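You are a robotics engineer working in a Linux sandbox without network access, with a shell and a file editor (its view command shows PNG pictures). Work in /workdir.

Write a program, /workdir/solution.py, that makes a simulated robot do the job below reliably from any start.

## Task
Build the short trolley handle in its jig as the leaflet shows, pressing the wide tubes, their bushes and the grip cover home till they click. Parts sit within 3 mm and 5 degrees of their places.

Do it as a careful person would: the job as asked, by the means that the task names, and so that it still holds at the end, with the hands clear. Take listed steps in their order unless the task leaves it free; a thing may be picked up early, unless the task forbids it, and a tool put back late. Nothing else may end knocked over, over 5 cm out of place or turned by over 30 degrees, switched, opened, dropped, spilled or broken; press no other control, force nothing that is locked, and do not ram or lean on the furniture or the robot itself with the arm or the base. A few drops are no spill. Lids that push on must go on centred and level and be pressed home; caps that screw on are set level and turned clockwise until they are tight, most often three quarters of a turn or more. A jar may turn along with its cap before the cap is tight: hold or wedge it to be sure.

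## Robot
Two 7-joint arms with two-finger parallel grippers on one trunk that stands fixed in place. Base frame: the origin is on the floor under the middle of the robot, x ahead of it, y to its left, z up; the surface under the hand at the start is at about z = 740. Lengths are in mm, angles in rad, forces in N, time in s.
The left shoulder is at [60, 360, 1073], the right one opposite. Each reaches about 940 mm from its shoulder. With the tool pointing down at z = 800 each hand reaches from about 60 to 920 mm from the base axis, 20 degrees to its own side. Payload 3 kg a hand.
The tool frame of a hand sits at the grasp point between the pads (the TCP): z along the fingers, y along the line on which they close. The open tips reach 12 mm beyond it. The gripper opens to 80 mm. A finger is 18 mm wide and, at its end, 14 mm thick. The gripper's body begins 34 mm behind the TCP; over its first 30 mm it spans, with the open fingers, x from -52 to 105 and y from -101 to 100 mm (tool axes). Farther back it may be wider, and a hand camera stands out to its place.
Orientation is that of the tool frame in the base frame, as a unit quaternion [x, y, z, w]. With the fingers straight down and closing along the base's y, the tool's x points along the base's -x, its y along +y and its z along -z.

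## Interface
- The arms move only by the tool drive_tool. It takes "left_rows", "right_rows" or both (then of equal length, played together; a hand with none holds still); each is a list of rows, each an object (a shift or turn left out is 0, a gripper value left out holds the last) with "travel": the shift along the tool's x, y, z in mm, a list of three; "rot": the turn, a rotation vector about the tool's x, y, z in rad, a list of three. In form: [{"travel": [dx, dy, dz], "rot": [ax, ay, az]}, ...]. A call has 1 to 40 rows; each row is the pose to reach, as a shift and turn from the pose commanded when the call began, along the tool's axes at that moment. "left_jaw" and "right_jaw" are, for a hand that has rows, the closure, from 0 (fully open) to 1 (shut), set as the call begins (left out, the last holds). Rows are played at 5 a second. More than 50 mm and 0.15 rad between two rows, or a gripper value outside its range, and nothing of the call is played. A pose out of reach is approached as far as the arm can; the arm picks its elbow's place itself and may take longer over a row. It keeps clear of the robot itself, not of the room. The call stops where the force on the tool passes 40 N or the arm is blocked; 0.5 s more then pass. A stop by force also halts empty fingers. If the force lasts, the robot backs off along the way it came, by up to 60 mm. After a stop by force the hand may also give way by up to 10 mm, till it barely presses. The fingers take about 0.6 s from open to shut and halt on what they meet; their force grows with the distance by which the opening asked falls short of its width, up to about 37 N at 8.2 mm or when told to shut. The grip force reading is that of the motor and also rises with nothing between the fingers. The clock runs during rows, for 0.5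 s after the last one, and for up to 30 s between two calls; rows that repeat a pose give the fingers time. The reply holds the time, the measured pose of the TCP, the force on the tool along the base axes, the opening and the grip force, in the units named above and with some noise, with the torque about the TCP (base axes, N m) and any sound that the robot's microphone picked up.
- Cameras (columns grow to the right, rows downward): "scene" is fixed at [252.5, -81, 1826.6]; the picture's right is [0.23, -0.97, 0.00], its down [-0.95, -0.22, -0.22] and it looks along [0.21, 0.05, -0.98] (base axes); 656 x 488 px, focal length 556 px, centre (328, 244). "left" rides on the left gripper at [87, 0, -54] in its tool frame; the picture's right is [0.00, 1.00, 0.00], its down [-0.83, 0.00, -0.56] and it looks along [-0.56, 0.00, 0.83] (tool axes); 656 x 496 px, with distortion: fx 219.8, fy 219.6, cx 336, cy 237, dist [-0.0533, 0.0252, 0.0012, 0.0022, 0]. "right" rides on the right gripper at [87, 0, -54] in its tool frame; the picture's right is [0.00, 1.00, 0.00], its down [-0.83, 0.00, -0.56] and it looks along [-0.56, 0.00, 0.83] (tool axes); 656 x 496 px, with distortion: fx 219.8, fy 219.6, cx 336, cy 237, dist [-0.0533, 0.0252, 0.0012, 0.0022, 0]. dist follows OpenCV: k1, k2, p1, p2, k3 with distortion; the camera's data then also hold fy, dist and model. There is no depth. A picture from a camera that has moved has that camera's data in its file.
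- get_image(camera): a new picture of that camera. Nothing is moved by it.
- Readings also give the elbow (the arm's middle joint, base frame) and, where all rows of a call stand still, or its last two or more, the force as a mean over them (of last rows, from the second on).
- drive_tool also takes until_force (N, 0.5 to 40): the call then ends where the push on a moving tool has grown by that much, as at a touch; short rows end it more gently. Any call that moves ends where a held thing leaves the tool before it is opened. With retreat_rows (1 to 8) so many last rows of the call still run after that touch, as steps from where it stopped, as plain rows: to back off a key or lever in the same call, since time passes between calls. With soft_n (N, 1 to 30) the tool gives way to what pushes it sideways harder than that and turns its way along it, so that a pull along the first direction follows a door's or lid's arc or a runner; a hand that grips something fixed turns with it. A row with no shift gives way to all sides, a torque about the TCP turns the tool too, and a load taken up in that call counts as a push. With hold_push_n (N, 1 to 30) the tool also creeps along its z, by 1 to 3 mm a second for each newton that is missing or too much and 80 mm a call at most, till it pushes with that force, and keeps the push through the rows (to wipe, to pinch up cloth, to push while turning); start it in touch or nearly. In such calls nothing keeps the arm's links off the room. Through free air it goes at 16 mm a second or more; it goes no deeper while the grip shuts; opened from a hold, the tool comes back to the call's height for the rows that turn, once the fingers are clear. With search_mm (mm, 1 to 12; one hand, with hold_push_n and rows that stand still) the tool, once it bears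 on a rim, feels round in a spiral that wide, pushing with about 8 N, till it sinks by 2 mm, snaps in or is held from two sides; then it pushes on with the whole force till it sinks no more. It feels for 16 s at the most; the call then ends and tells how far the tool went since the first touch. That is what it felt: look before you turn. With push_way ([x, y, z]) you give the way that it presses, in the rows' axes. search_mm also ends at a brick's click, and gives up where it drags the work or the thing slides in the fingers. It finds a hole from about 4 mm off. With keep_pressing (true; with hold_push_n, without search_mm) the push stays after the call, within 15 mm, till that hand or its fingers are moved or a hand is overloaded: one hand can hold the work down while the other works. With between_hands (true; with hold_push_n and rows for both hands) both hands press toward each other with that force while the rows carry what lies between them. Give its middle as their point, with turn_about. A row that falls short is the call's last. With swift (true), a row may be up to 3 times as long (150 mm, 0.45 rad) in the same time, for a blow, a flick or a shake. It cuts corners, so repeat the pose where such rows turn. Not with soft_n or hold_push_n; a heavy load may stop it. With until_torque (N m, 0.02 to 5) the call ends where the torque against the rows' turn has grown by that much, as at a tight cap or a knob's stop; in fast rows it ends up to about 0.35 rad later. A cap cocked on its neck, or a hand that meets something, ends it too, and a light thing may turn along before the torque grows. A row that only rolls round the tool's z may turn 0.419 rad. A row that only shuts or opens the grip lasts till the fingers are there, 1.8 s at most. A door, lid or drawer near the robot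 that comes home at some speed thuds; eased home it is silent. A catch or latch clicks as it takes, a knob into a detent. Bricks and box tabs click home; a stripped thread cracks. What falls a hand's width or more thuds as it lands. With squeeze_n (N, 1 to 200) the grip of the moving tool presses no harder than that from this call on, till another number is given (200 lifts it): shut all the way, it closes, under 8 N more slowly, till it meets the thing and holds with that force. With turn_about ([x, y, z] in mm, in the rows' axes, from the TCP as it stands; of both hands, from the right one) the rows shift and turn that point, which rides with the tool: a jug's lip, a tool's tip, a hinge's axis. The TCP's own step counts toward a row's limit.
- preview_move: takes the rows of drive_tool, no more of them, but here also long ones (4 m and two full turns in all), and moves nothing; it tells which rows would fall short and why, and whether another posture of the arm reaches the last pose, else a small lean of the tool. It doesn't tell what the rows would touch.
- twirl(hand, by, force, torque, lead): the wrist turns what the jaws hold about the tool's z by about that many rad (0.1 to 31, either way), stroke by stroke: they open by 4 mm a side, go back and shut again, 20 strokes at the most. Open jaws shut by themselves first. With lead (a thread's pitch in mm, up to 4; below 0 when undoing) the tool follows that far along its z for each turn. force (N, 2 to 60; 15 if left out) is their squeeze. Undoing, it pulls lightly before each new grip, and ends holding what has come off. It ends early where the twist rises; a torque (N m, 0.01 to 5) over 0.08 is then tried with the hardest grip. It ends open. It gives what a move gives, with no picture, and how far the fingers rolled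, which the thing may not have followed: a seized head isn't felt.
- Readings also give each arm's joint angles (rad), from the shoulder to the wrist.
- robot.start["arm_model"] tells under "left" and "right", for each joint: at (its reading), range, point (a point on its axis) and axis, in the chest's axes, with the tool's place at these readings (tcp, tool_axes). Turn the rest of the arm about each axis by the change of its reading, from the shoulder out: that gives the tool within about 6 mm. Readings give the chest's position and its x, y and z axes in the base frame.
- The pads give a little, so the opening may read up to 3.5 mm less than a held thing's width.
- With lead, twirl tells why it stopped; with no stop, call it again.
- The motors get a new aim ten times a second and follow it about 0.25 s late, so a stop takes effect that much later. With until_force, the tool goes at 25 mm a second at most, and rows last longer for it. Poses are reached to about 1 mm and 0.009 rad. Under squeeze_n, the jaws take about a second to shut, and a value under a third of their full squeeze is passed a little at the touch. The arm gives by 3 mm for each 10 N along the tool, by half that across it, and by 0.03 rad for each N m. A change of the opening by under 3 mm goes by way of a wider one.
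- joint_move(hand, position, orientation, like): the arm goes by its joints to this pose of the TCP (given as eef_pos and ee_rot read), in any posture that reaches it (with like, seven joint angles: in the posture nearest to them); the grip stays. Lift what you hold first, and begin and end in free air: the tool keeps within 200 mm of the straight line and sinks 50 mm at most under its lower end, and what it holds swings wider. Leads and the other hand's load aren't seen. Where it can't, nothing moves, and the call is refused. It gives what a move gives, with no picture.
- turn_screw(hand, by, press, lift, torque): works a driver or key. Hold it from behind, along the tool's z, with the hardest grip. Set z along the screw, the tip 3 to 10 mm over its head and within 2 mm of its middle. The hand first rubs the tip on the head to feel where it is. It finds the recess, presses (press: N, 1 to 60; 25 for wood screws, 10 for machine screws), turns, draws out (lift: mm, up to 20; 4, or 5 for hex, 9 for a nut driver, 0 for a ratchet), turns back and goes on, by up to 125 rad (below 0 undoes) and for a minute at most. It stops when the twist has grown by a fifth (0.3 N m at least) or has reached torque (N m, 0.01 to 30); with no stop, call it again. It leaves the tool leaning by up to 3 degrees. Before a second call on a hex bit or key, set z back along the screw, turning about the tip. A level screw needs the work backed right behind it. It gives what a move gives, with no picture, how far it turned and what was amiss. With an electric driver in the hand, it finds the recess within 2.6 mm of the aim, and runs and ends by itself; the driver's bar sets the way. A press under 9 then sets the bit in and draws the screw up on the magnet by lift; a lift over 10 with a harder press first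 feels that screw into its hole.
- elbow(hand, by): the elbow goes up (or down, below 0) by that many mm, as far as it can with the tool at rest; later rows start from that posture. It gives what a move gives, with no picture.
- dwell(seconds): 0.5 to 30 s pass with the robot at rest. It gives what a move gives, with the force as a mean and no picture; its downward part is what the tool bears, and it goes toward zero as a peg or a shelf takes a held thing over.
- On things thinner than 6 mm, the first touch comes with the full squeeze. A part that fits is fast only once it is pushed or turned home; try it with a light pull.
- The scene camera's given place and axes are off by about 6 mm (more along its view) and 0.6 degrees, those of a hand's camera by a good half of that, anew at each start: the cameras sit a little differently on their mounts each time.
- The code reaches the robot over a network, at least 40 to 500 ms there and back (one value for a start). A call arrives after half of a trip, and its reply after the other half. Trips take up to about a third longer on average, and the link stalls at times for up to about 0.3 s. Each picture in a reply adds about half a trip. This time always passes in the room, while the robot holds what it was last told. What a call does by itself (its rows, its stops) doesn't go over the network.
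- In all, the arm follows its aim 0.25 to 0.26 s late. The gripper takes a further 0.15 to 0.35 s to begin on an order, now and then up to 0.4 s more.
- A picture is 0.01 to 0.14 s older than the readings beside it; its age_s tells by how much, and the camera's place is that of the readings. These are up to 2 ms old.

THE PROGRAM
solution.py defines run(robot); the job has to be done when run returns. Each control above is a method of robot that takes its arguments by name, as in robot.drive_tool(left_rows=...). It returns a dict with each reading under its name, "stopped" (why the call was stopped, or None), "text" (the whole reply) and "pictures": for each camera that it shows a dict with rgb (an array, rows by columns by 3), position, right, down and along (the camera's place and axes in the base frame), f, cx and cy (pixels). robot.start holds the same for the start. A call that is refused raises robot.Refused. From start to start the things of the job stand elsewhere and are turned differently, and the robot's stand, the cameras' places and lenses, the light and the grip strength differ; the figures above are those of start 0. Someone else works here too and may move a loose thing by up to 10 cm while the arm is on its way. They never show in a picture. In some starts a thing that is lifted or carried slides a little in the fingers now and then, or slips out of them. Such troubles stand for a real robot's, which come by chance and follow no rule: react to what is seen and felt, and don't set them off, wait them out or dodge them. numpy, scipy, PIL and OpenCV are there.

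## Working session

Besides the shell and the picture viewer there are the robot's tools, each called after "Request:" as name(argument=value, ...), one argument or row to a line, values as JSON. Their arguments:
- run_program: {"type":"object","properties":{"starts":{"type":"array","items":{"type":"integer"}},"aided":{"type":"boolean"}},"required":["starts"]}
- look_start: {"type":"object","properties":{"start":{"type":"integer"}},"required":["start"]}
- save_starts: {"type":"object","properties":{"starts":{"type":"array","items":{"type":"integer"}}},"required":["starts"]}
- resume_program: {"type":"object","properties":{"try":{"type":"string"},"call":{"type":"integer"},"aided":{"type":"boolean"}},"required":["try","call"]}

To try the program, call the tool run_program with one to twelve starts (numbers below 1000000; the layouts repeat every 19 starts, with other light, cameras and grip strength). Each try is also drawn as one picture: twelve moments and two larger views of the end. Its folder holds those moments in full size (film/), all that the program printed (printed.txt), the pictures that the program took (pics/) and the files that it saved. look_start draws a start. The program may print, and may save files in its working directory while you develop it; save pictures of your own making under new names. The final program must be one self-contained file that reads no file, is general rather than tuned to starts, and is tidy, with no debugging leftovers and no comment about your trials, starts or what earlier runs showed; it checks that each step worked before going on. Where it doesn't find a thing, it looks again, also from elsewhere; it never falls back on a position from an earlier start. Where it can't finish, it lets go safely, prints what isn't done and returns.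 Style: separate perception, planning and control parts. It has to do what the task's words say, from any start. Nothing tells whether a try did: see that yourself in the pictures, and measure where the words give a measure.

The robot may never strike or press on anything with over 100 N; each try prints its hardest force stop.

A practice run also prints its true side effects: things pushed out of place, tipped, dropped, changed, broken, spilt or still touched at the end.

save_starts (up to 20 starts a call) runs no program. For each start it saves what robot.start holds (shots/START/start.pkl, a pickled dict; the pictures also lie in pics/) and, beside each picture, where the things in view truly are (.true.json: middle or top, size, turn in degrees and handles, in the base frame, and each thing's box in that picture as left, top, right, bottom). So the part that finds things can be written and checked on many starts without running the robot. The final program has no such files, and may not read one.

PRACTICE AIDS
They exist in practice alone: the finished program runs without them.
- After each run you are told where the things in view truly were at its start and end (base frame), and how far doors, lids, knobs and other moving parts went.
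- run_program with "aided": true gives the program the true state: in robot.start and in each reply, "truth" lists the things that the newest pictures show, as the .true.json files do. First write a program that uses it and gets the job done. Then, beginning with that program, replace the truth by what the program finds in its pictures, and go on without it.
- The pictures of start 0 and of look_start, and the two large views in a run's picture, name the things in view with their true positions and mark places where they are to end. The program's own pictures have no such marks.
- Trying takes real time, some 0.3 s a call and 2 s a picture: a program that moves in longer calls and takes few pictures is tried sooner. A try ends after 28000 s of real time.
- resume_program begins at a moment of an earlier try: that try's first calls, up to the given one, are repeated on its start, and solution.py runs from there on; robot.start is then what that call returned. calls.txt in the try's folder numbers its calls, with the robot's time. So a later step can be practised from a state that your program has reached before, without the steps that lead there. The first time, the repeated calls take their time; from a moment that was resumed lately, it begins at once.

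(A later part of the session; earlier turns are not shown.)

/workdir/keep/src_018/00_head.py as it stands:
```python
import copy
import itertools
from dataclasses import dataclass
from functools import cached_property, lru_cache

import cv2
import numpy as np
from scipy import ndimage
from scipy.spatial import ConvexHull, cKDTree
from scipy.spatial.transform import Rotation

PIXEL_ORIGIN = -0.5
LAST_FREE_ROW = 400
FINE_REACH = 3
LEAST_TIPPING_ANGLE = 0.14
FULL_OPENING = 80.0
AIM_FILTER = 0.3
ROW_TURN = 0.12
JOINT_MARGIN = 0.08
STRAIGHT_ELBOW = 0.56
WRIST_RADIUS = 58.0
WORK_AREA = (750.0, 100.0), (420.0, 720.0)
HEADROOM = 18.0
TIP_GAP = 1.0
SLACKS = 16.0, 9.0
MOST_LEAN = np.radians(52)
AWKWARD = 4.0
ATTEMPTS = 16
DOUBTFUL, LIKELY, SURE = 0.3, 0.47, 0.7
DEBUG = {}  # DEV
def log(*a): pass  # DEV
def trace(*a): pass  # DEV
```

```bash
cd /workdir && ls && wc -l src/* && cat src/00_head.py src/10_geometry.py src/20_parts.py
```

```text
__pycache__
dev
keep
lay.py
pics
runs
shots
solution.py
src
start0
    36 src/00_head.py
   241 src/10_geometry.py
   110 src/20_parts.py
   284 src/30_view.py
   398 src/35_find.py
   108 src/40_arm.py
   445 src/50_plan.py
   140 src/60_control.py
   332 src/70_task.py
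  2094 total
import copy
import itertools
from contextlib import suppress
from dataclasses import dataclass, replace
from functools import cached_property, lru_cache

import cv2
import numpy as np
from scipy import ndimage
from scipy.spatial import ConvexHull, cKDTree
from scipy.spatial.transform import Rotation

PIXEL_ORIGIN = -0.5
LAST_FREE_ROW = 400
FINE_REACH = 3
LEAST_TIPPING_ANGLE = 0.14
FULL_OPENING = 80.0
AIM_FILTER = 0.3
ROW_TURN = 0.12
JOINT_MARGIN = 0.08
STRAIGHT_ELBOW = 0.56
WRIST_RADIUS = 58.0
WORK_AREA = (750.0, 100.0), (420.0, 720.0)
SHOULDER = (60.0, 360.0)
HEADROOM = 18.0
TIP_GAP = 1.0
MEETING_HEIGHT = 1170.0
STAND_OFF = 110.0
SLACKS = 16.0, 9.0
MOST_LEAN = np.radians(52)
AWKWARD = 4.0
ATTEMPTS = 16
DOUBTFUL, LIKELY, SURE = 0.3, 0.52, 0.7
DEBUG = {}  # DEV
def log(*a): pass  # DEV
def trace(*a): pass  # DEV


# ======================================================================
# Geometry: poses are 4 x 4 matrices, lengths mm, angles rad
# ======================================================================

X, Y, Z = np.eye(3)
DEG = np.pi / 180
BOTH = (1, -1)


def pose(rotation=np.eye(3), position=(0, 0, 0)):
    T = np.eye(4)
    T[:3, :3] = rotation
    T[:3, 3] = position
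    return T


def shift(x=0.0, y=0.0, z=0.0):
    return pose(position=(x, y, z))


def turn(rotvec):
    return pose(cv2.Rodrigues(np.array(rotvec, float))[0])


def twist(v):
    """The pose made of the shift v[:3] and the rotation vector v[3:]."""
    T = turn(v[3:6])
    T[:3, 3] = v[:3]
    return T


def untwist(T):
    return np.r_[T[:3, 3], Rotation.from_matrix(T[:3, :3]).as_rotvec()]


def inverse(T):
    return pose(T[:3, :3].T, -T[:3, :3].T @ T[:3, 3])


def about(point, T):
    """The move T, made about a point instead of the origin."""
    return shift(*point) @ T @ shift(*-np.asarray(point))


def carry(T, points):
    """The points as one pose, or each of a stack of poses, places them."""
    moved = np.asarray(points, float) @ T[..., :3, :3].swapaxes(-1, -2)
    return moved + (T[:3, 3] if T.ndim == 2 else T[:, None, :3, 3])


def lattice(*axes):
    return np.stack(np.meshgrid(*axes, indexing="ij"), -1).reshape(-1, len(axes))


def length(v):
    return np.linalg.norm(v, axis=-1)


def angle_between(A, B):
    return np.arccos(np.clip((np.sum(A[:3, :3] * B[:3, :3]) - 1) / 2, -1, 1))


def wrap(angle):
    return (angle + np.pi) % (2 * np.pi) - np.pi


def at_height(T, z):
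    return shift(z=z - T[2, 3]) @ T


def stack(rotations, positions):
    """Many poses from as many rotations and positions."""
    poses = np.tile(np.eye(4), (len(positions), 1, 1))
    poses[:, :3, :3], poses[:, :3, 3] = rotations, positions
    return poses


class Block:
    """An upright prism with rounded corners, less the prisms in `holes`."""

    SIDES = np.array([X, Y, (X + Y) / 2 ** 0.5, (X - Y) / 2 ** 0.5, Z])

    def __init__(self, size, span, radius=0.0, at=(0, 0), holes=(), colour=None, rims=(0, 1)):
        self.half = np.array([size[0], size[1], span[1] - span[0]]) / 2
        self.centre = np.array([at[0], at[1], (span[0] + span[1]) / 2])
        self.span, self.radius, self.holes, self.colour, self.rims = span, radius, holes, colour, rims
        corner = (self.half[0] + self.half[1] - 2 * radius) / 2 ** 0.5 + radius
        self.extent = np.array([self.half[0], self.half[1], corner, corner, self.half[2]])
        self.corners = self.centre + self.half * list(itertools.product(BOTH, repeat=3))

    def holds(self, points, grow=0.0):
        return np.all(np.abs((points - self.centre) @ self.SIDES.T) <= self.extent + grow, -1)

    def skin(self, step):
        points = lattice(*(np.linspace(-h, h, int(2 * h / step) + 2) for h in self.half))
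        points = points[np.any(np.abs(points) == self.half, 1)]
        core = np.clip(points[:, :2], self.radius - self.half[:2], self.half[:2] - self.radius)
        out = points[:, :2] - core
        points[:, :2] = core + out * np.minimum(1, self.radius / (length(out) + 1e-9))[:, None]
        return points + self.centre

    def crossing(self, eye, rays, grow):
        """Where the rays from the eye enter and leave the prism, in ray lengths."""
        offset = self.SIDES @ (self.centre - eye)
        slope = 1 / (self.SIDES @ rays.T + 1e-12)
        middle, reach = offset[:, None] * slope, (self.extent + grow)[:, None] * np.abs(slope)
        return (middle - reach).max(0), (middle + reach).min(0)

    def outline(self, z, step):
        """Points round the prism at height z, and the step from each to the next."""
        core, points = self.half[:2] - self.radius, []
        corners = core * np.array([[1, 1], [-1, 1], [-1, -1], [1, -1], [1, 1]])
        for k in range(4):
            out = np.array([-np.sin(k * np.pi / 2), np.cos(k * np.pi / 2)])
            n = int(self.radius * np.pi / 2 / step + 0.53)
            for a in (k + (np.arange(n) + 0.5) / max(n, 1)) * np.pi / 2:
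                way = np.array([np.cos(a), np.sin(a)]) * self.radius
                points.append([*(corners[k] + way), z, -way[1] * np.pi / 2 / n, way[0] * np.pi / 2 / n, 0])
            side = corners[k + 1] - corners[k]
            n = min(int(length(side) / step + 0.53), 60)
            for t in (np.arange(n) + 0.5) / max(n, 1):
                points.append([*(corners[k] + t * side + out * self.radius), z, *(side / n), 0])
        return np.reshape(points, (-1, 6)) + [*self.centre[:2], 0, 0, 0, 0]

    def flanks(self, eye, step):
        """Points on the two upright lines that bound the prism as the eye sees it."""
        way = eye[:2] - self.centre[:2]
        if np.all(np.abs(way) < self.half[:2] + 1):
            return np.zeros((0, 6))
        corners = (self.half[:2] - self.radius) * np.array([[1, 1], [-1, 1], [-1, -1], [1, -1]])
        rays = corners - way
        ahead = np.arctan2(-way[1], -way[0])
        bearings = wrap(np.arctan2(rays[:, 1], rays[:, 0]) - ahead)
        n = max(int(2 * self.half[2] / step + 0.53), 1)
        points = []
        for sign in (1, -1):
            grazing = bearings + sign * np.arcsin(np.minimum(self.radius / length(rays), 1))
            k = np.argmax(sign * grazing)
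            a = ahead + grazing[k]
            spot = self.centre[:2] + corners[k] + sign * self.radius * np.array([-np.sin(a), np.cos(a)])
            rise = 2 * self.half[2] / n
            points += [[*spot, self.span[0] + (i + 0.5) * rise, 0, 0, rise] for i in range(n)]
        return np.array(points)


class Shape:
    """A rigid thing made of blocks. Its frame lies in the middle of its underside."""

    STEP = 1.5

    def __init__(self, name, colour, blocks, reversible=False):
        self.name, self.colour, self.blocks = name, colour, blocks
        self.colours = sorted({b.colour or colour for b in blocks})
        self.corners = np.vstack([block.corners for block in blocks])
        self.low, self.high = self.corners.min(0), self.corners.max(0)
        self.size, self.centre = self.high - self.low, (self.high + self.low) / 2
        self.radius = length(self.size) / 2
        self.round = len(blocks) == 1 and blocks[0].radius == blocks[0].half[0]
        self.symmetries = [about(self.centre, turn(axis * np.pi)) for axis in (0 * Z, Z, X, Y)[:2 + 2 * reversible]]
        self.rims = [b.outline(b.span[k], self.STEP)
                     for solid in blocks for b in (solid, *solid.holes) for k in b.rims]

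    def turn_between(self, A, B):
        """The angle by which two poses of the shape differ, as far as that can be seen."""
        if self.round:
            return np.arccos(min(abs(A[:3, 2] @ B[:3, 2]), 1))
        return min(angle_between(A @ S, B) for S in self.symmetries)

    @lru_cache
    def skin(self, step):
        """Points on the outside of the blocks, about `step` apart."""
        return np.vstack([block.skin(step) for block in self.blocks])

    def holds(self, points, grow=0.0):
        """The number of the block in whose matter each point lies, or -1."""
        which = np.full(len(points), -1)
        for k, block in enumerate(self.blocks):
            hollow = np.any([hole.holds(points, -grow) for hole in block.holes], 0)
            which[block.holds(points, grow) & ~hollow] = k
        return which

    def scatter(self, grow):
        return np.random.default_rng(0).uniform(self.low - grow, self.high + grow, (6000, 3))

    @cached_property
    def matter(self):
        """Points spread through the matter, by colour."""
        points = self.scatter(0)
        points = points[self.holds(points) >= 0][:120]
        colours = np.array([self.blocks[k].colour or self.colour for k in self.holds(points)])
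        return {str(colour): points[colours == colour] for colour in set(colours)}

    @cached_property
    def halo(self):
        """Points in the air round the shape."""
        points = self.scatter(9)
        near, far = (np.any([b.holds(points, grow) for b in self.blocks], 0) for grow in (4, 9))
        return points[far & ~near][:80]

    @cached_property
    def balance(self):
        points = self.scatter(0)
        return np.mean([carry(S, points[self.holds(points) >= 0].mean(0)) for S in self.symmetries], 0)

    @cached_property
    def rests(self):
        """The different poses in which it stays on a level surface, with its centre over the origin."""
        rests = []
        for *down, offset in sorted(ConvexHull(self.corners).equations.tolist(), key=lambda face: face[2]):
            twins = [S[:3, :3] @ down for S in self.symmetries]
            if any(max(twins @ -T[2, :3]) > 0.999 or self.round and abs(down[2] + T[2, 2]) < 0.01 for T in rests):
                continue
            T = pose(Rotation.align_vectors([-Z], [down])[0].as_matrix())
            T = shift(*-carry(T, self.centre)[:2], -offset) @ T
            placed, balance = carry(T, self.corners), carry(T, self.balance)
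            sides = ConvexHull(placed[placed[:, 2] < 0.3, :2]).equations
            if -np.max(sides @ [*balance[:2], 1]) > balance[2] * np.tan(LEAST_TIPPING_ANGLE):
                rests.append(T)
        return rests

    def edges(self, eye):
        """Edge points, their steps and their curve numbers for an eye in the shape's frame."""
        curves = self.rims + [b.flanks(eye, self.STEP) for b in self.blocks]
        data = np.vstack(curves)
        return data[:, :3], data[:, 3:], np.repeat(np.arange(len(curves)), [len(c) for c in curves])

    def cast(self, eye, rays, grow=0.0):
        """How far each ray goes till it hits the shape (inf: it misses), and which block it hits."""
        depth, which = np.full(len(rays), np.inf), np.zeros(len(rays), int)
        for k, block in enumerate(self.blocks):
            enter, leave = block.crossing(eye, rays, grow * (1 + block.radius / 4))
            near = np.flatnonzero((enter < leave) & (leave > 0))
            enter, leave = enter[near], leave[near]
            gaps = [hole.crossing(eye, rays[near], abs(grow) + 0.01) for hole in block.holes]
            for start, end in gaps + gaps[-2::-1]:
                enter = np.where((start <= enter) & (enter < end), end, enter)
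            hit = (enter < leave) & (enter < depth[near])
            depth[near[hit]], which[near[hit]] = enter[hit], k
        return depth, which


# ======================================================================
# The kit: its parts, and the leaflet's steps
# ======================================================================

TABLE = 740.0
LEGS = (70, -70)


def funnel(mouth, bore, span, at=(0, 0)):
    """A bore whose upper end is chamfered."""
    low, high = span
    return [Block(mouth, (high - 1.6, high), 1, at, rims=(1,)), Block(bore, (low, high - 1.6), 0, at)]


def cylinder(diameter, span, at=(0, 0), **options):
    return Block((diameter, diameter), span, diameter / 2, at, **options)


JIG = Shape("jig", "green", [
    Block((249.6, 83.7), (0, 9.4), 3),
    Block((198, 49.3), (9.4, 14.3), 3, holes=[Block((191.3, 41), (9.4, 14.3))], colour="metal"),
    *(cylinder(10.5, (9.4, 10.4), (116 * i, 33 * j), colour="metal", rims=(0,)) for i in BOTH for j in BOTH),
    *(cylinder(9, (9.4, 14.4), (116 * i, 33 * j), colour="metal", rims=()) for i in BOTH for j in BOTH)])
FOOT = Shape("foot bracket", "black", [
    Block((189.6, 39.7), (0, 15.4), 3),
    *(Block((36.2, 28.1), (15.4, 33.6), 3, (x, 0), funnel((31.7, 23.8), (28.6, 20.6), (15.8, 33.6), (x, 0)))
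      for x in LEGS)])
WIDE_TUBE = Shape("wide tube", "gloss", [
    Block((27.7, 19.8), (0, 80), 2.5, holes=[Block((24.2, 16.2), (0, 80), 1)])], reversible=True)
BUSH = Shape("guide bush", "white", [
    Block((36, 27.9), (0, 9.7), 3, holes=[Block((30, 22), (0, 8), 1), Block((22.7, 14.5), (8, 9.7), rims=())]),
    Block((29.8, 21.9), (9.7, 21.8), 3, holes=funnel((26.1, 17.7), (22.7, 14.5), (8, 21.8)))])
NARROW_TUBE = Shape("narrow tube", "steel", [
    Block((22, 13.9), (0, 119.8), 2.5, holes=[Block((18.5, 10.3), (40, 119.8), 1, rims=(1,))])])
BEZEL = Shape("top bezel", "grey", [
    Block((191.7, 39.5), (0, 11.9), 6,
          holes=[hole for x in LEGS for hole in funnel((34.2, 26), (31, 23.1), (0, 11.9), (x, 0))])])
SHELL = Shape("grip shell", "black", [
    Block((175.9, 33.8), (12.2, 29.7), 6, holes=[
        Block((170.2, 28), (15.9, 29.7)),
        *(hole for x in LEGS for hole in funnel((10.1, 10.1), (7, 7), (12.2, 15.9), (x, 0)))]),
    *(Block((30.5, 22.7), (0, 12.2), 3, (x, 0), [Block((25.5, 17.5), (0, 12.2), 1, (x, 0), rims=(0,))])
      for x in LEGS),
    *(cylinder(7, (15.9, 27), (30 * i, 0)) for i in BOTH),
    *(Block((3.8, 6.3), (15.9, 43.8), 0, (52.1 * i, 10.6 * j)) for i in BOTH for j in BOTH),
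    *(Block((6, 11.6), (15.9, 43.8), 0, (81.9 * i, 0)) for i in BOTH)])
SPRING = Shape("return spring", "coil", [cylinder(12, (0, 22))], reversible=True)
ROD = Shape("push rod", "brass", [cylinder(5.9, (0, 104.6))], reversible=True)
BAR = Shape("button bar", "white", [
    Block((155.6, 13.9), (0, 5.7), 1), Block((35.6, 13.6), (5.7, 19), 3, colour="red")])
COVER = Shape("grip cover", "grey", [
    Block((175.7, 34.1), (0, 18.4), 6, holes=[Block((37.8, 15.4), (15.7, 18.4)), Block((170.6, 28.6), (0, 15.7))])])
TUBE_STAND = Shape("tube stand", "beige", [
    Block((183.5, 115.6), (0, 7.2), 3),
    *(block for y in (30, -30) for block in (
        Block((36, 28.1), (7.2, 21.6), 3, (-62, y), [Block((30, 22), (7.2, 21.6), 0, (-62, y))]),
        Block((30, 22.3), (7.2, 25.6), 3, (4, y), [Block((24, 16), (7.2, 25.6), 0, (4, y))]),
        cylinder(15.7, (7.2, 29.5), (64, y), holes=[cylinder(8, (7.2, 29.5), (64, y))])))])
SPRING_STAND = Shape("spring stand", "beige", [
    Block((79.9, 35.7), (0, 5.3), 3), *(cylinder(6, (5.3, 16), (22 * i, 0)) for i in BOTH)])
LEAFLET = Shape("leaflet", "white", [Block((420, 320), (0, 2))])
JIG.rests = TUBE_STAND.rests = SPRING_STAND.rests = [np.eye(4)]
LEAFLET.rests = [turn(X * 55 * DEG) @ shift(y=160)]
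LEAFLET.matter = {"white": lattice(np.linspace(-206, 206, 16), (-157, -152, -145, -130, -100), [1])}
LEAFLET.halo = carry(inverse(LEAFLET.rests[0]), np.vstack([
    lattice(np.linspace(-200, 200, 16), (-4, -10, -25), [2]), lattice((-235, -215, 215, 235), (10, 30, 50), [2])]))

PARTS = BAR, FOOT, SHELL, BEZEL, COVER, WIDE_TUBE, NARROW_TUBE, ROD, BUSH, SPRING   # the plainest to see first
STAND_SLOTS = [(shape, shift(x, y, 8)) for shape, x in ((NARROW_TUBE, 4), (ROD, 64)) for y in (30, -30)]


@dataclass(frozen=True)
class Step:
    """One part going to its seat, `x` along the jig and `z` over the table."""

    shape: Shape
    x: float
    z: float
    entry: float            # how far over its seat it first meets the others
    press: float = 8.0      # the force that seats it
    drop: float = 0.0       # from how far over its seat it slides home by itself
    clicks: bool = False

    @property
    def seat(self):
        return shift(self.x, 0, self.z)


STEPS = [
    Step(FOOT, 0, 10, entry=5),
    *(Step(WIDE_TUBE, x, 26, entry=18, press=12, clicks=True) for x in LEGS),
    *(Step(BUSH, x, 98, entry=8, press=12, clicks=True) for x in LEGS),
    *(Step(NARROW_TUBE, x, 26, entry=94) for x in LEGS),
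    Step(BEZEL, 0, 108, entry=12),
    Step(SHELL, 0, 134, entry=12),
    *(Step(SPRING, 30 * side, 150, entry=12, press=0, drop=4) for side in BOTH),
    *(Step(ROD, x, 66, entry=84, press=0, drop=36) for x in LEGS),
    Step(BAR, 0, 172, entry=6, press=0),
    Step(COVER, 0, 164, entry=14, press=12, clicks=True)]


@lru_cache
def fingers(opening):
    """The fingers as they stand before the hand's camera, in the tool frame."""
    return Shape("fingers", "metal", [block for side in BOTH for block in (
        Block((20, 15), (-7, 13), at=(0, side * (opening / 2 + 7))),
        Block((23, 22), (-22, -5), at=(0, side * (opening / 2 + 14))),
        Block((26, 24), (-40, -22), at=(0, side * (opening / 2 + 20))))])
```

```bash
cd /workdir && cat src/70_task.py
```

```text
# ======================================================================
# Control: the job
# ======================================================================

PROBES = 1.6 * np.array([(0, 0), (1, 0), (-1, 0), (0, 1), (0, -1), (2, 0), (-2, 0), (1, 1), (-1, -1), (1, -1), (-1, 1)])


class Builder:
    """Builds the handle, one checked move after the other."""

    def __init__(self, robot):
        self.world = World()
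        self.hands = left, right = [Hand(robot, side) for side in ("left", "right")]
        left.other, right.other = right, left
        self.wander = 60 * X        # by how much a renewed scan is shifted

    # ---- moving about and looking ----

    def terrain(self):
        return Terrain(self.world, floor=self.world.floor)

    def park(self, hand):
        """Takes the hand out of the way, and the arm back into its usual posture."""
        if length(hand.tool[:3, 3] - hand.home[:3, 3]) > 60:
            with suppress(OutOfReach):
                hand.travel(route(hand, self.terrain(), hand.home))
        if hand.twisted or length(hand.tool[:3, 3] - hand.home[:3, 3]) > 60:
            with suppress(OutOfReach):
                hand.move(at_height(hand.aim, hand.home[2, 3]))
            hand.swing(hand.home)

    def go(self, hand, goal):
        """Takes the hand to the goal, or as near above it as is clear."""
        self.park(hand.other)
        try:
            hand.travel(route(hand, self.terrain(), goal))
        except OutOfReach:
            hand.failures.append(goal)
            self.park(hand)
            raise

    def nearer_hand(self, place):
        return min(self.hands, key=lambda hand: length(hand.arm.shoulder - place) + 0.2 * length(hand.tool[:3, 3] - place))

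    def look(self, hand):
        view = hand.look()
        self.world.audit(view, hand.held() + hand.other.held())
        return view

    def look_round(self, hand, target, distance, count, taken=()):
        views = []
        if hand.twisted:
            self.park(hand)
        for tool in outlooks(hand, self.terrain(), target, distance, count, taken):
            with suppress(OutOfReach):
                self.go(hand, tool)
                views.append(self.look(hand))
        return views

    def scan(self, hand, shift_by=(0, 0, 0)):
        """Views of this hand's side of the table."""
        middle = self.world.jig.centre + shift_by
        return [view for ahead, aside, count in ((0, 0, 4), (200, 80, 2), (70, 330, 3))
                for view in self.look_round(hand, middle + [ahead, aside * hand.arm.outward, 0], 350, count)]

    def survey(self):
        """Finds the jig, calibrates the cameras on it, and takes stock of the table."""
        world, views = self.world, []
        for aside, hand in itertools.product((100, 350), self.hands):
            if not world.jig:
                self.go(hand, aimed((600, aside * hand.arm.outward, 1030), -20 * DEG * hand.arm.outward, -10 * DEG))
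                views.append(hand.look())
                world.find_jig(views)
        if not world.jig:
            raise Trouble("the jig is not to be seen")
        log('jig', world.jig)  # DEV
        views += [view for hand in self.hands for view in self.scan(hand)]
        calibrate(self.hands, views, [world.jig], [], reaches=(12, 9, 5, 2.5, 1.5))
        log('cal', world.jig, *[untwist(inverse(h.given_mount) @ h.mount) * [1, 1, 1, 57.3, 57.3, 57.3] for h in self.hands])  # DEV
        world.take_stock(views)
        views += [view for hand in self.hands[::-1] for view in self.look_round(hand, world.jig.centre, 160, 4)]
        marks = [thing for thing in world.things() if thing.level and not thing.shape.round and thing.shape is not LEAFLET]
        calibrate(self.hands, views, marks, world.things(), reaches=(4, 2.5, 1.5, 1.5))
        log('cal', world.jig, *[untwist(inverse(h.given_mount) @ h.mount) * [1, 1, 1, 57.3, 57.3, 57.3] for h in self.hands])  # DEV
        world.frame = world.jig.pose
        log('MOUNTS', [h.mount.round(6).tolist() for h in self.hands])  # DEV
        if world.incomplete:
            self.hunt(world.finder(views, *WORK_AREA))

    def hunt(self, finder):
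        """Takes a near look at whatever, in the finder's views, may be a missing part."""
        world = self.world
        for shape, _ in itertools.product(PARTS, range(3)):
            if world.missing(shape):
                guess = finder.find(shape, world.things(), True, [t for t in world.doubts if t.shape is shape])
                if guess.merit > 0.2:
                    world.review(guess, self.look_round(self.nearer_hand(guess.centre), guess.centre, 170, 4))

    def search(self, needed):
        """Looks for the missing parts: round the places from which they went, and for a needed one everywhere."""
        world = self.world
        for hand in self.hands:
            world.clues, hand.drops = world.clues + hand.drops, []
        while world.clues:
            place = np.array([*world.clues.pop()[:2], TABLE])
            if world.incomplete:
                self.hunt(world.finder(self.look_round(self.nearer_hand(place), place, 280, 4), place, (220, 220)))
        if world.missing(needed) and not world.parts(needed):
            self.wander = carry(turn(Z * 2.4), self.wander)
            self.hunt(world.finder([view for hand in self.hands for view in self.scan(hand, self.wander)], *WORK_AREA))
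        if world.missing(needed) and not world.parts(needed):
            world.give_benefit(needed)
        world.doubts = []

    # ---- handling parts ----

    def pick(self, plan):
        hand, part, expected = plan.hand, plan.thing, plan.thing.pose
        views = self.look_round(hand, part.centre, 190, 2 - part.level, [shift(z=40) @ part.pose @ plan.grasp])
        if views and not self.world.update(part, views):
            raise Trouble("the part is not where it was")
        hand.release(plan.opening)
        near = at_height(part.pose @ plan.grasp, part.skin(20)[:, 2].max() + 24)
        self.go(hand, near)
        if hand.move(near, 10, until_force=6):
            raise Trouble("the hand met something on its way down")
        if not self.world.update(part, [*views, self.look(hand)]):
            raise Trouble("the part is not where it was")
        goal = part.pose @ plan.grasp
        if length((goal - expected @ plan.grasp)[:3, 3]) > 4 or angle_between(part.pose, expected) > 6 * DEG:
            raise Trouble("the part lies otherwise than it seemed")
        hand.failures.append(goal)
        hand.move(at_height(goal, near[2, 3] - 6))
        if hand.move(goal, 4, until_force=5):
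            raise Trouble("the fingers met something")
        hand.settle(goal, (1.5, 0.5, 1))
        self.world.loose.remove(part)
        if not hand.grip(part, plan.grasp, plan.width):
            self.let_go(hand, plan.opening, part.centre)
            raise Trouble("the fingers did not get the part")
        hand.look(); log('GRIP', part.shape.name, hand.side, hand.grasp.round(5).tolist())  # DEV
        hand.failures.pop()

    def lift(self, plan):
        hand = plan.hand
        if hand.move(shift(z=24) @ hand.aim, 6, until_force=15):
            hand.failures.append(hand.tool)
            self.let_go(hand, plan.opening, plan.thing.centre)
            raise Trouble("the part is caught")

    def let_go(self, hand, opening, place):
        hand.release(opening)
        self.world.clues.append(place)

    def bring(self, plan):
        """Carries the part to above its goal and looks how it sits in the fingers."""
        hand = plan.hand
        self.go(hand, plan.goal @ hand.grasp)
        hand.grasp = measure_grasp(hand, [self.look(hand)])
        if length((hand.grasp - plan.grasp)[:3, 3]) > 3 or angle_between(hand.grasp, plan.grasp) > 4 * DEG:
            raise Trouble("the part has slid in the fingers")

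    def set_down(self, plan):
        hand = plan.hand
        goal = plan.goal @ hand.grasp
        if not hand.move(shift(z=6) @ goal, 5, until_force=3):
            hand.move(shift(z=-3) @ goal, 1.5, until_force=3)
        if hand.tool[2, 3] > goal[2, 3] + 5:
            hand.failures.append(goal)
            raise Trouble("the place on the table is not free")
        self.let_go(hand, hand.width + SLACKS[-1], hand.held()[0].centre)

    def hand_over(self, plan):
        """One hand holds the part out, and the other takes it."""
        giver, taker, relay = plan.hand, plan.relay.hand, plan.relay
        for hand in self.hands:
            self.park(hand)
        taker.release(relay.opening)
        giver.failures.append(plan.goal @ giver.grasp)
        try:
            giver.swing(plan.goal @ giver.grasp)
            views = [giver.look()]
            giver.grasp = measure_grasp(giver, views)
            taker.swing(plan.goal @ relay.grasp @ shift(z=-STAND_OFF))
            taker.move(giver.held()[0].pose @ relay.grasp @ shift(z=-50), 10, until_force=4)
            giver.grasp = measure_grasp(giver, [*views, taker.look()])
            part = giver.held()[0]
            if taker.move(part.pose @ relay.grasp @ shift(z=-35), 5, until_force=4) or taker.move(
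                    part.pose @ relay.grasp, 3, until_force=4):
                raise Trouble("the hands met")
            taker.settle(part.pose @ relay.grasp, (1, 0.4, 1))
            if not taker.grip(part, relay.grasp, relay.width):
                taker.release(relay.opening)
                raise Trouble("the other hand did not get the part")
            giver.release(giver.width + SLACKS[-1])
            giver.failures.pop()
        finally:
            for hand in sorted(self.hands, key=lambda hand: bool(hand.load)):
                if length(giver.tool[:3, 3] - taker.tool[:3, 3]) < 200:
                    with suppress(OutOfReach):
                        hand.move(hand.aim @ shift(z=-STAND_OFF), 10)
                hand.swing(hand.home)

    def insert(self, plan):
        """Feels the part into its seat, presses it home and lets go."""
        hand, step, seated = plan.hand, plan.step, self.world.seated(plan.step)
        end, clicks = carry(plan.goal, step.shape.centre)[2] - seated.centre[2], hand.clicks
        home, slack = shift(z=-end) @ plan.goal @ hand.grasp, np.clip(step.entry / 4, 2, 4)

        def height():
            return hand.held()[0].centre[2] - seated.centre[2]

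        def lower(force):
            levels = [height()]
            while levels[-1] > end - 1.5:
                levels.append(levels[-1] - (4 if end + 8 < levels[-1] < step.entry - 4 else 1.5))
            hand.follow([shift(z=level - height()) @ hand.aim for level in levels], until_force=force, soft_n=2)

        sideways = np.array([np.cross(Z, home[:3, 1]), home[:3, 1]])
        if height() > step.entry and hand.move(shift(z=step.entry + 7) @ home, 5, until_force=4):
            raise Trouble("the part met something above its seat")
        for offset in PROBES @ sideways:
            if height() > step.entry:
                hand.move(shift(*offset[:2], step.entry + 4) @ home, 3, until_force=4)
            for force, below in ((3, np.inf), (6, step.entry - 1), (10, step.entry - 1)):
                if end + slack < height() < below:
                    lower(force)
            log('probe', offset[:2], 'height', height() - end, 'at', (hand.tool - home)[:2, 3], 'clicks', hand.clicks - clicks)  # DEV
            if height() < end + slack:
                break
            hand.move(shift(z=step.entry + 4 - height()) @ hand.aim, 6)
        else:
            hand.failures.append(plan.goal @ hand.grasp)
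            raise Trouble("the part does not go in")
        for force in (step.press, 2 * step.press) if step.press else ():
            hand.move(shift(z=-0.7 * force) @ hand.aim, 1.2, until_force=force)
            if hand.clicks > clicks or not step.clicks:
                break
        log('pressed', height() - end, 'clicks', hand.clicks - clicks)  # DEV
        hand.release(hand.width + SLACKS[-1])
        return hand.clicks > clicks or not step.clicks

    def confirm(self, plan):
        """Looks whether the part sits in its place, and how the handle now stands."""
        hand, world, part = plan.hand, self.world, self.world.seated(plan.step)
        world.built.append(part)
        self.go(hand, shift(z=40) @ hand.aim)
        views = [self.look(hand), *self.look_round(hand, part.centre, 170, 1, [hand.tool])]
        merits = [likeness(Thing(part.shape, shift(z=rise) @ part.pose), views, world.things(part))
                  for rise in np.arange(0, plan.step.drop + 10, 3)]
        log('confirm', np.array(merits))  # DEV
        if merits[0] < max(0.15, max(merits) - 0.05):
            world.built.pop()
            world.clues.append(part.centre)
            raise Trouble("the part does not sit in its place")
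        world.measure_handle(views)

    # ---- the steps ----

    def next_plan(self, step):
        world, hands = self.world, self.hands
        for hand in hands:
            for part in hand.held():
                return part.shape is step.shape and plan_part(world, hands, part, hand) or plan_aside(world, hands, part, hand)
        rescues = (plan_rescue(world, hands, part) for part in world.loose if part.shape is not step.shape)
        return next(filter(None, rescues), None) or min(
            (plan_part(world, hands, part) for part in world.parts(step.shape)), key=cost_of, default=None)

    def advance(self, step):
        """Makes one move toward the end of the step."""
        world, done = self.world, len(self.world.built)
        if not any(hand.load for hand in self.hands):
            self.search(step.shape)
        if len(world.built) > done:
            return
        plan = self.next_plan(step)
        if not plan:
            for part in world.parts(step.shape):
                world.lose(part, part.centre)
            raise Trouble("the part is not to be found, or not to be got at")
        log('PLAN', plan.hand.side, plan.thing, 'cost', plan.cost, 'w', plan.width, plan.opening, plan.thing.pose @ plan.grasp, '->', 'seat' if plan.step else 'relay' if plan.relay else 'aside', plan.goal @ plan.grasp, plan.relay and plan.goal @ plan.relay.grasp)  # DEV
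        in_seat = plan.step and world.in_seat(plan.thing, step, step.entry - 3)
        if not plan.hand.load:
            self.pick(plan)
            if not in_seat:
                self.lift(plan)
        if plan.relay:
            return self.hand_over(plan)
        if not in_seat:
            self.bring(plan)
        if not plan.step:
            return self.set_down(plan)
        if self.insert(plan) or in_seat:
            return self.confirm(plan)
        world.loose.append(world.seated(step))
        raise Trouble("no click was heard")

    def build(self):
        self.survey()
        for done, step in enumerate(STEPS):
            for _ in range(ATTEMPTS):
                try:
                    self.advance(step)
                except Trouble as trouble:
                    print(f"{step.shape.name}: {trouble}")
                if len(self.world.built) > done:
                    break
            else:
                raise Trouble(f"the {step.shape.name} could not be fitted")

    def withdraw(self):
        """Puts down what is still held, and takes the hands away."""
        for hand, _ in itertools.product(self.hands, range(3)):
            with suppress(Trouble):
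                for part in hand.held():
                    if plan := plan_aside(self.world, self.hands, part, hand):
                        self.bring(plan)
                        self.set_down(plan)
                self.park(hand)


def run(robot):
    builder = Builder(robot)
    try:
        builder.build()
    except (Trouble, robot.Refused) as trouble:
        print(f"Giving up: {trouble}")
    builder.withdraw()
    left = [step.shape.name for step in STEPS[len(builder.world.built):]]
    print("Not fitted: " + ", ".join(left) if left else "The handle is built.")
```

```bash
cd /workdir && cat src/40_arm.py src/60_control.py
```

```text
# ======================================================================
# Planning: the arms
# ======================================================================

DOWN = pose(np.diag([-1.0, 1, -1]))


def aimed(position, yaw, pitch=0.0):
    """A tool pose with the fingers down, or swung by `pitch` toward the heading `yaw`."""
    return shift(*position) @ turn(Z * yaw) @ turn(-Y * pitch) @ DOWN


def lean_of(tool):
    """The rotation vector that swings the fingers from straight down to where they point."""
    axis = np.cross(-Z, tool[..., :3, 2])
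    return axis * (np.arctan2(length(axis), -tool[..., 2, 2]) / (length(axis) + 1e-12))[..., None]


class Arm:
    """The joints of one arm."""

    def __init__(self, start, side):
        model = start["arm_model"][side]
        chest = pose(np.transpose(start["chest axes"]), start["chest position"])
        axes = np.array(model["axis"]) @ chest[:3, :3].T
        self.axes, self.pivots = axes / length(axes)[:, None], carry(chest, model["point"])
        self.rest, self.limits = np.array(model["at"]), np.transpose(model["range"])
        self.rest_tool = chest @ pose(np.transpose(model["tool_axes"]), model["tcp"])
        self.shoulder = self.pivots[0]
        self.outward = np.sign(self.shoulder[1])
        rest_yaw = np.arctan2(-self.rest_tool[1, 0], -self.rest_tool[0, 0])
        self.easy_yaw = wrap(rest_yaw - self.bearing(self.rest_tool)
                             + self.axes[6, 2] * (self.limits[:, 6].mean() - self.rest[6]))

    def bearing(self, tool):
        return np.arctan2(tool[..., 1, 3] - self.shoulder[1], tool[..., 0, 3] - self.shoulder[0])

    def wrist_turn(self, tool):
        """About how far the last joint is from the middle of its range."""
        heading = Rotation.from_rotvec(-lean_of(tool)).apply(-tool[..., :3, 0])
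        return wrap(np.arctan2(heading[..., 1], heading[..., 0]) - self.bearing(tool) - self.easy_yaw)

    def within_reach(self, tools):
        """A quick test that lets through all poses that can be reached, and a few more."""
        return length(tools[:, :3, 3] - 207 * tools[:, :3, 2] - self.shoulder) < 815

    def links(self, postures):
        """How each link is displaced from the posture of the arm's model, for many postures."""
        moves = np.tile(np.eye(4), (len(postures), 7, 1, 1))
        turns = Rotation.from_rotvec(((postures - self.rest)[..., None] * self.axes).reshape(-1, 3))
        moves[..., :3, :3] = turns.as_matrix().reshape(-1, 7, 3, 3)
        moves[..., :3, 3] = self.pivots - np.einsum("njab,jb->nja", moves[..., :3, :3], self.pivots)
        for k in range(1, 7):
            moves[:, k] = moves[:, k - 1] @ moves[:, k]
        return moves

    def postures(self, tools):
        """Joint angles, with the elbow up, for many tool poses, and which of these are in reach."""
        tools = np.asarray(tools)
        q = np.tile(self.rest, (len(tools), 1))
        q[:, 0] += self.axes[0, 2] * (self.bearing(tools) - self.bearing(self.rest_tool))
        q[:, 6] = self.limits[:, 6].mean() + self.axes[6, 2] * self.wrist_turn(tools)
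        low, high = self.limits[0] + JOINT_MARGIN, self.limits[1] - JOINT_MARGIN
        low[3] = STRAIGHT_ELBOW
        for _ in range(24):
            q = np.clip(q, low, high)
            links = self.links(q)
            reached = links[:, 6] @ self.rest_tool
            axes = np.einsum("njab,jb->nja", links[..., :3, :3], self.axes)
            pivots = np.einsum("njab,jb->nja", links[..., :3, :3], self.pivots) + links[..., :3, 3]
            miss = np.c_[(tools - reached)[:, :3, 3] / 300,
                         Rotation.from_matrix(tools[:, :3, :3] @ reached[:, :3, :3].swapaxes(1, 2)).as_rotvec()]
            slopes = np.concatenate([np.cross(axes, reached[:, None, :3, 3] - pivots) / 300, axes], 2)
            for _ in range(2):
                normal = slopes.swapaxes(1, 2) @ slopes + 2e-4 * np.eye(6)
                step = (slopes @ np.linalg.solve(normal, miss[..., None]))[..., 0]
                slopes = slopes * ~((q <= low) & (step < 0) | (q >= high) & (step > 0))[..., None]
            if np.abs(step).max() < 1e-3:
                break
            q = q + step * np.minimum(1, 0.35 / (np.abs(step).max(1, keepdims=True) + 1e-9))
        return q, length(miss) < 0.004

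    def underside(self, postures):
        """Points on the lower side of the wrist and the forearm, for many postures."""
        links = self.links(postures)
        elbow, wrist, flange = (carry(links[:, k], self.pivots[k:k + 1]) for k in (3, 5, 6))
        across = 60 * (links[:, None, 5, :3, :3] @ self.axes[5])
        balls = [flange, wrist, wrist + across, wrist - across, *(wrist + (elbow - wrist) * s for s in (0.2, 0.4, 0.6))]
        ways = np.array([-Z, X - Z, -X - Z, Y - Z, -Y - Z])
        return np.hstack([ball + WRIST_RADIUS * ways / length(ways)[:, None] for ball in balls])

    def between(self, start, goal, shares):
        """Tool poses on the way from start to goal, turning the way that the wrist allows."""
        ends = [np.r_[T[:3, 3], lean_of(T), self.wrist_turn(T) + self.bearing(T) + self.easy_yaw]
                for T in (start, goal)]
        if angle_between(start, goal) < 0.3:
            ends[1][6] = ends[0][6] + wrap(ends[1][6] - ends[0][6])
        stages = ends[0] + np.outer(shares, ends[1] - ends[0])
        return np.array([twist(s) @ turn(Z * s[6]) @ DOWN for s in stages])

    def line(self, start, goal, stride):
        """Rows for a straight move, `stride` mm apart at the most."""
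        coarse = self.between(start, goal, np.linspace(0, 1, 9))
        swing = 8 * max(angle_between(a, b) for a, b in zip(coarse, coarse[1:]))
        count = int(max(length(goal[:3, 3] - start[:3, 3]) / stride, swing / ROW_TURN)) + 1
        return self.between(start, goal, np.arange(1, count + 1) / count)


# ======================================================================
# Control: one hand
# ======================================================================

class Trouble(Exception):
    """A step did not go as planned."""


class OutOfReach(Trouble):
    """The arm could not get to a pose."""


class Hand:
    """Drives one arm in the base frame and keeps its readings."""

    def __init__(self, robot, side):
        self.robot, self.side, self.arm = robot, side, Arm(robot.start, side)
        self.other = None
        self.load, self.grasp, self.width = None, None, 0.0     # the held shape, the tool's pose in its frame
        self.drops = []                                         # places at which a load has left the fingers
        self.failures = []                                      # tool poses that led to trouble
        self.clicks = 0
        self.read(robot.start)
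        self.aim = self.tool                                    # the pose last commanded, as far as known
        self.mount = inverse(self.tool) @ camera_pose(robot.start["pictures"][side])
        self.given_mount = self.mount  # DEV
        self.home = aimed((620, 620 * self.arm.outward, 1130), 0)

    def read(self, reply):
        own = {key[len(self.side) + 1:]: value for key, value in reply.items() if key.startswith(self.side)}
        self.tool = pose(Rotation.from_quat(own["ee_rot"]).as_matrix(), own["eef_pos"])
        self.force = np.array(own.get("mean force", own["ft_force"]))
        self.opening, self.joints = own["grip_width"], np.array(own["joint angles"])
        if self.load and self.opening < 0.4 * self.width:
            self.drops.append(self.held()[0].centre)
            self.load = None

    def held(self):
        """The part in the fingers, if any, as a list."""
        return [Thing(self.load, self.tool @ inverse(self.grasp), False)] if self.load else []

    def drive(self, poses, opening=None, **guards):
        """Plays the poses as one call. True if a touch ended it."""
        steps = [untwist(inverse(self.aim) @ T) for T in poses]
        options = {f"{self.side}_rows": [{"travel": s[:3].tolist(), "rot": s[3:].tolist()} for s in steps], **guards}
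        if opening is not None:
            options[f"{self.side}_jaw"] = float(np.clip(1 - opening / FULL_OPENING, 0, 1))
        reply = self.robot.drive_tool(**options)
        stop, lost = self.take_reply(reply)
        short = any("out of reach" in key for key in reply) and length(self.tool[:3, 3] - poses[-1][:3, 3]) > 4
        self.aim = poses[-1]
        if stop or short or "soft_n" in options:
            same = angle_between(self.aim, self.tool) < 0.7 * DEG
            self.aim = pose((self.aim if same else self.tool)[:3, :3], self.tool[:3, 3])
        elif length(self.force) < 3.5:
            self.trust_reading(min(AIM_FILTER + length(steps[-1][:3]) / 300, 0.85))
        trace(self, poses, options, reply)  # DEV
        if lost:
            raise Trouble("the part slipped out of the fingers")
        if "left the tool" in stop:
            nearest = np.argmin([length(untwist(inverse(self.aim) @ T) * np.repeat([1, 100], 3)) for T in poses])
            return self.follow([*self.arm.line(self.aim, poses[nearest], 20), *poses[nearest:]], **guards)
        if stop and not ("until_force" in guards and "force" in stop):
            raise Trouble(stop)
        if short and not stop:
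            raise OutOfReach("a pose was out of reach")
        return bool(stop)

    def take_reply(self, reply):
        """Takes both hands' readings. Gives why the call was stopped, and whether a part was lost in it."""
        loads = self.load, self.other.load
        self.read(reply)
        self.other.read(reply)
        self.clicks += any(sound in str(reply.get("heard")) for sound in ("snap", "click"))
        return reply["stopped"] or "", loads != (self.load, self.other.load)

    def swing(self, goal):
        """Goes by the joints, through free air, to the goal in the arm's usual posture."""
        try:
            reply = self.robot.joint_move(hand=self.side, position=goal[:3, 3].tolist(),
                                          orientation=Rotation.from_matrix(goal[:3, :3]).as_quat().tolist(),
                                          like=self.arm.postures([goal])[0][0].tolist())
        except self.robot.Refused as refusal:
            raise OutOfReach(str(refusal)) from None
        stop, lost = self.take_reply(reply)
        self.aim = self.tool if stop else goal
        trace(self, [goal], {'swing': 1}, reply)  # DEV
        if stop or lost:
            raise Trouble(stop or "the part slipped out of the fingers")

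    @property
    def twisted(self):
        """Whether the arm has strayed far from its usual posture."""
        return np.abs(self.joints - self.arm.postures([self.tool])[0][0]).max() > 0.9

    def trust_reading(self, share):
        self.aim = self.aim @ twist(np.repeat([share, AIM_FILTER / 2], 3) * untwist(inverse(self.aim) @ self.tool))

    def follow(self, poses, **options):
        """Plays any number of poses. True if a touch ended the move."""
        poses = list(poses)
        while poses:
            count = next((k for k, T in enumerate(poses[:40]) if angle_between(self.aim, T) > 2.2), 40)
            if self.drive(poses[:count], **options):
                return True
            poses = poses[count:]
        return False

    def move(self, goal, stride=40.0, **options):
        return self.follow([*self.arm.line(self.aim, goal, stride), goal], **options)

    def travel(self, corners, **options):
        """Goes along straight lines through the corners, and comes to rest at each."""
        stride = 30 if self.load else 42
        self.follow([row for start, corner in zip([self.aim, *corners], corners)
                     for row in (*self.arm.line(start, corner, stride), corner)], **options)

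    def settle(self, goal, tolerance):
        """Corrects the pose till it is so near the goal, along each of the tool's axes."""
        for _ in range(4):
            if np.all(np.abs((inverse(goal) @ self.tool)[:3, 3]) < tolerance):
                break
            self.drive([goal, goal])

    def grip(self, part, grasp, width):
        """Shuts the fingers, which stand at about that grasp. True if they hold something of that width."""
        miss = untwist(inverse(part.pose @ grasp) @ self.tool) * [1, 0, 1, 0, 1, 0]
        self.drive([self.aim], opening=0)
        if abs(self.opening - width + 0.8) < 2.2:
            self.load, self.grasp, self.width = part.shape, grasp @ twist(miss), width
        return self.load is not None

    def release(self, opening):
        self.load = None
        self.drive([self.aim], opening=opening)

    def look(self):
        return View(self.robot.get_image(camera=self.side)["pictures"][self.side], self)
```

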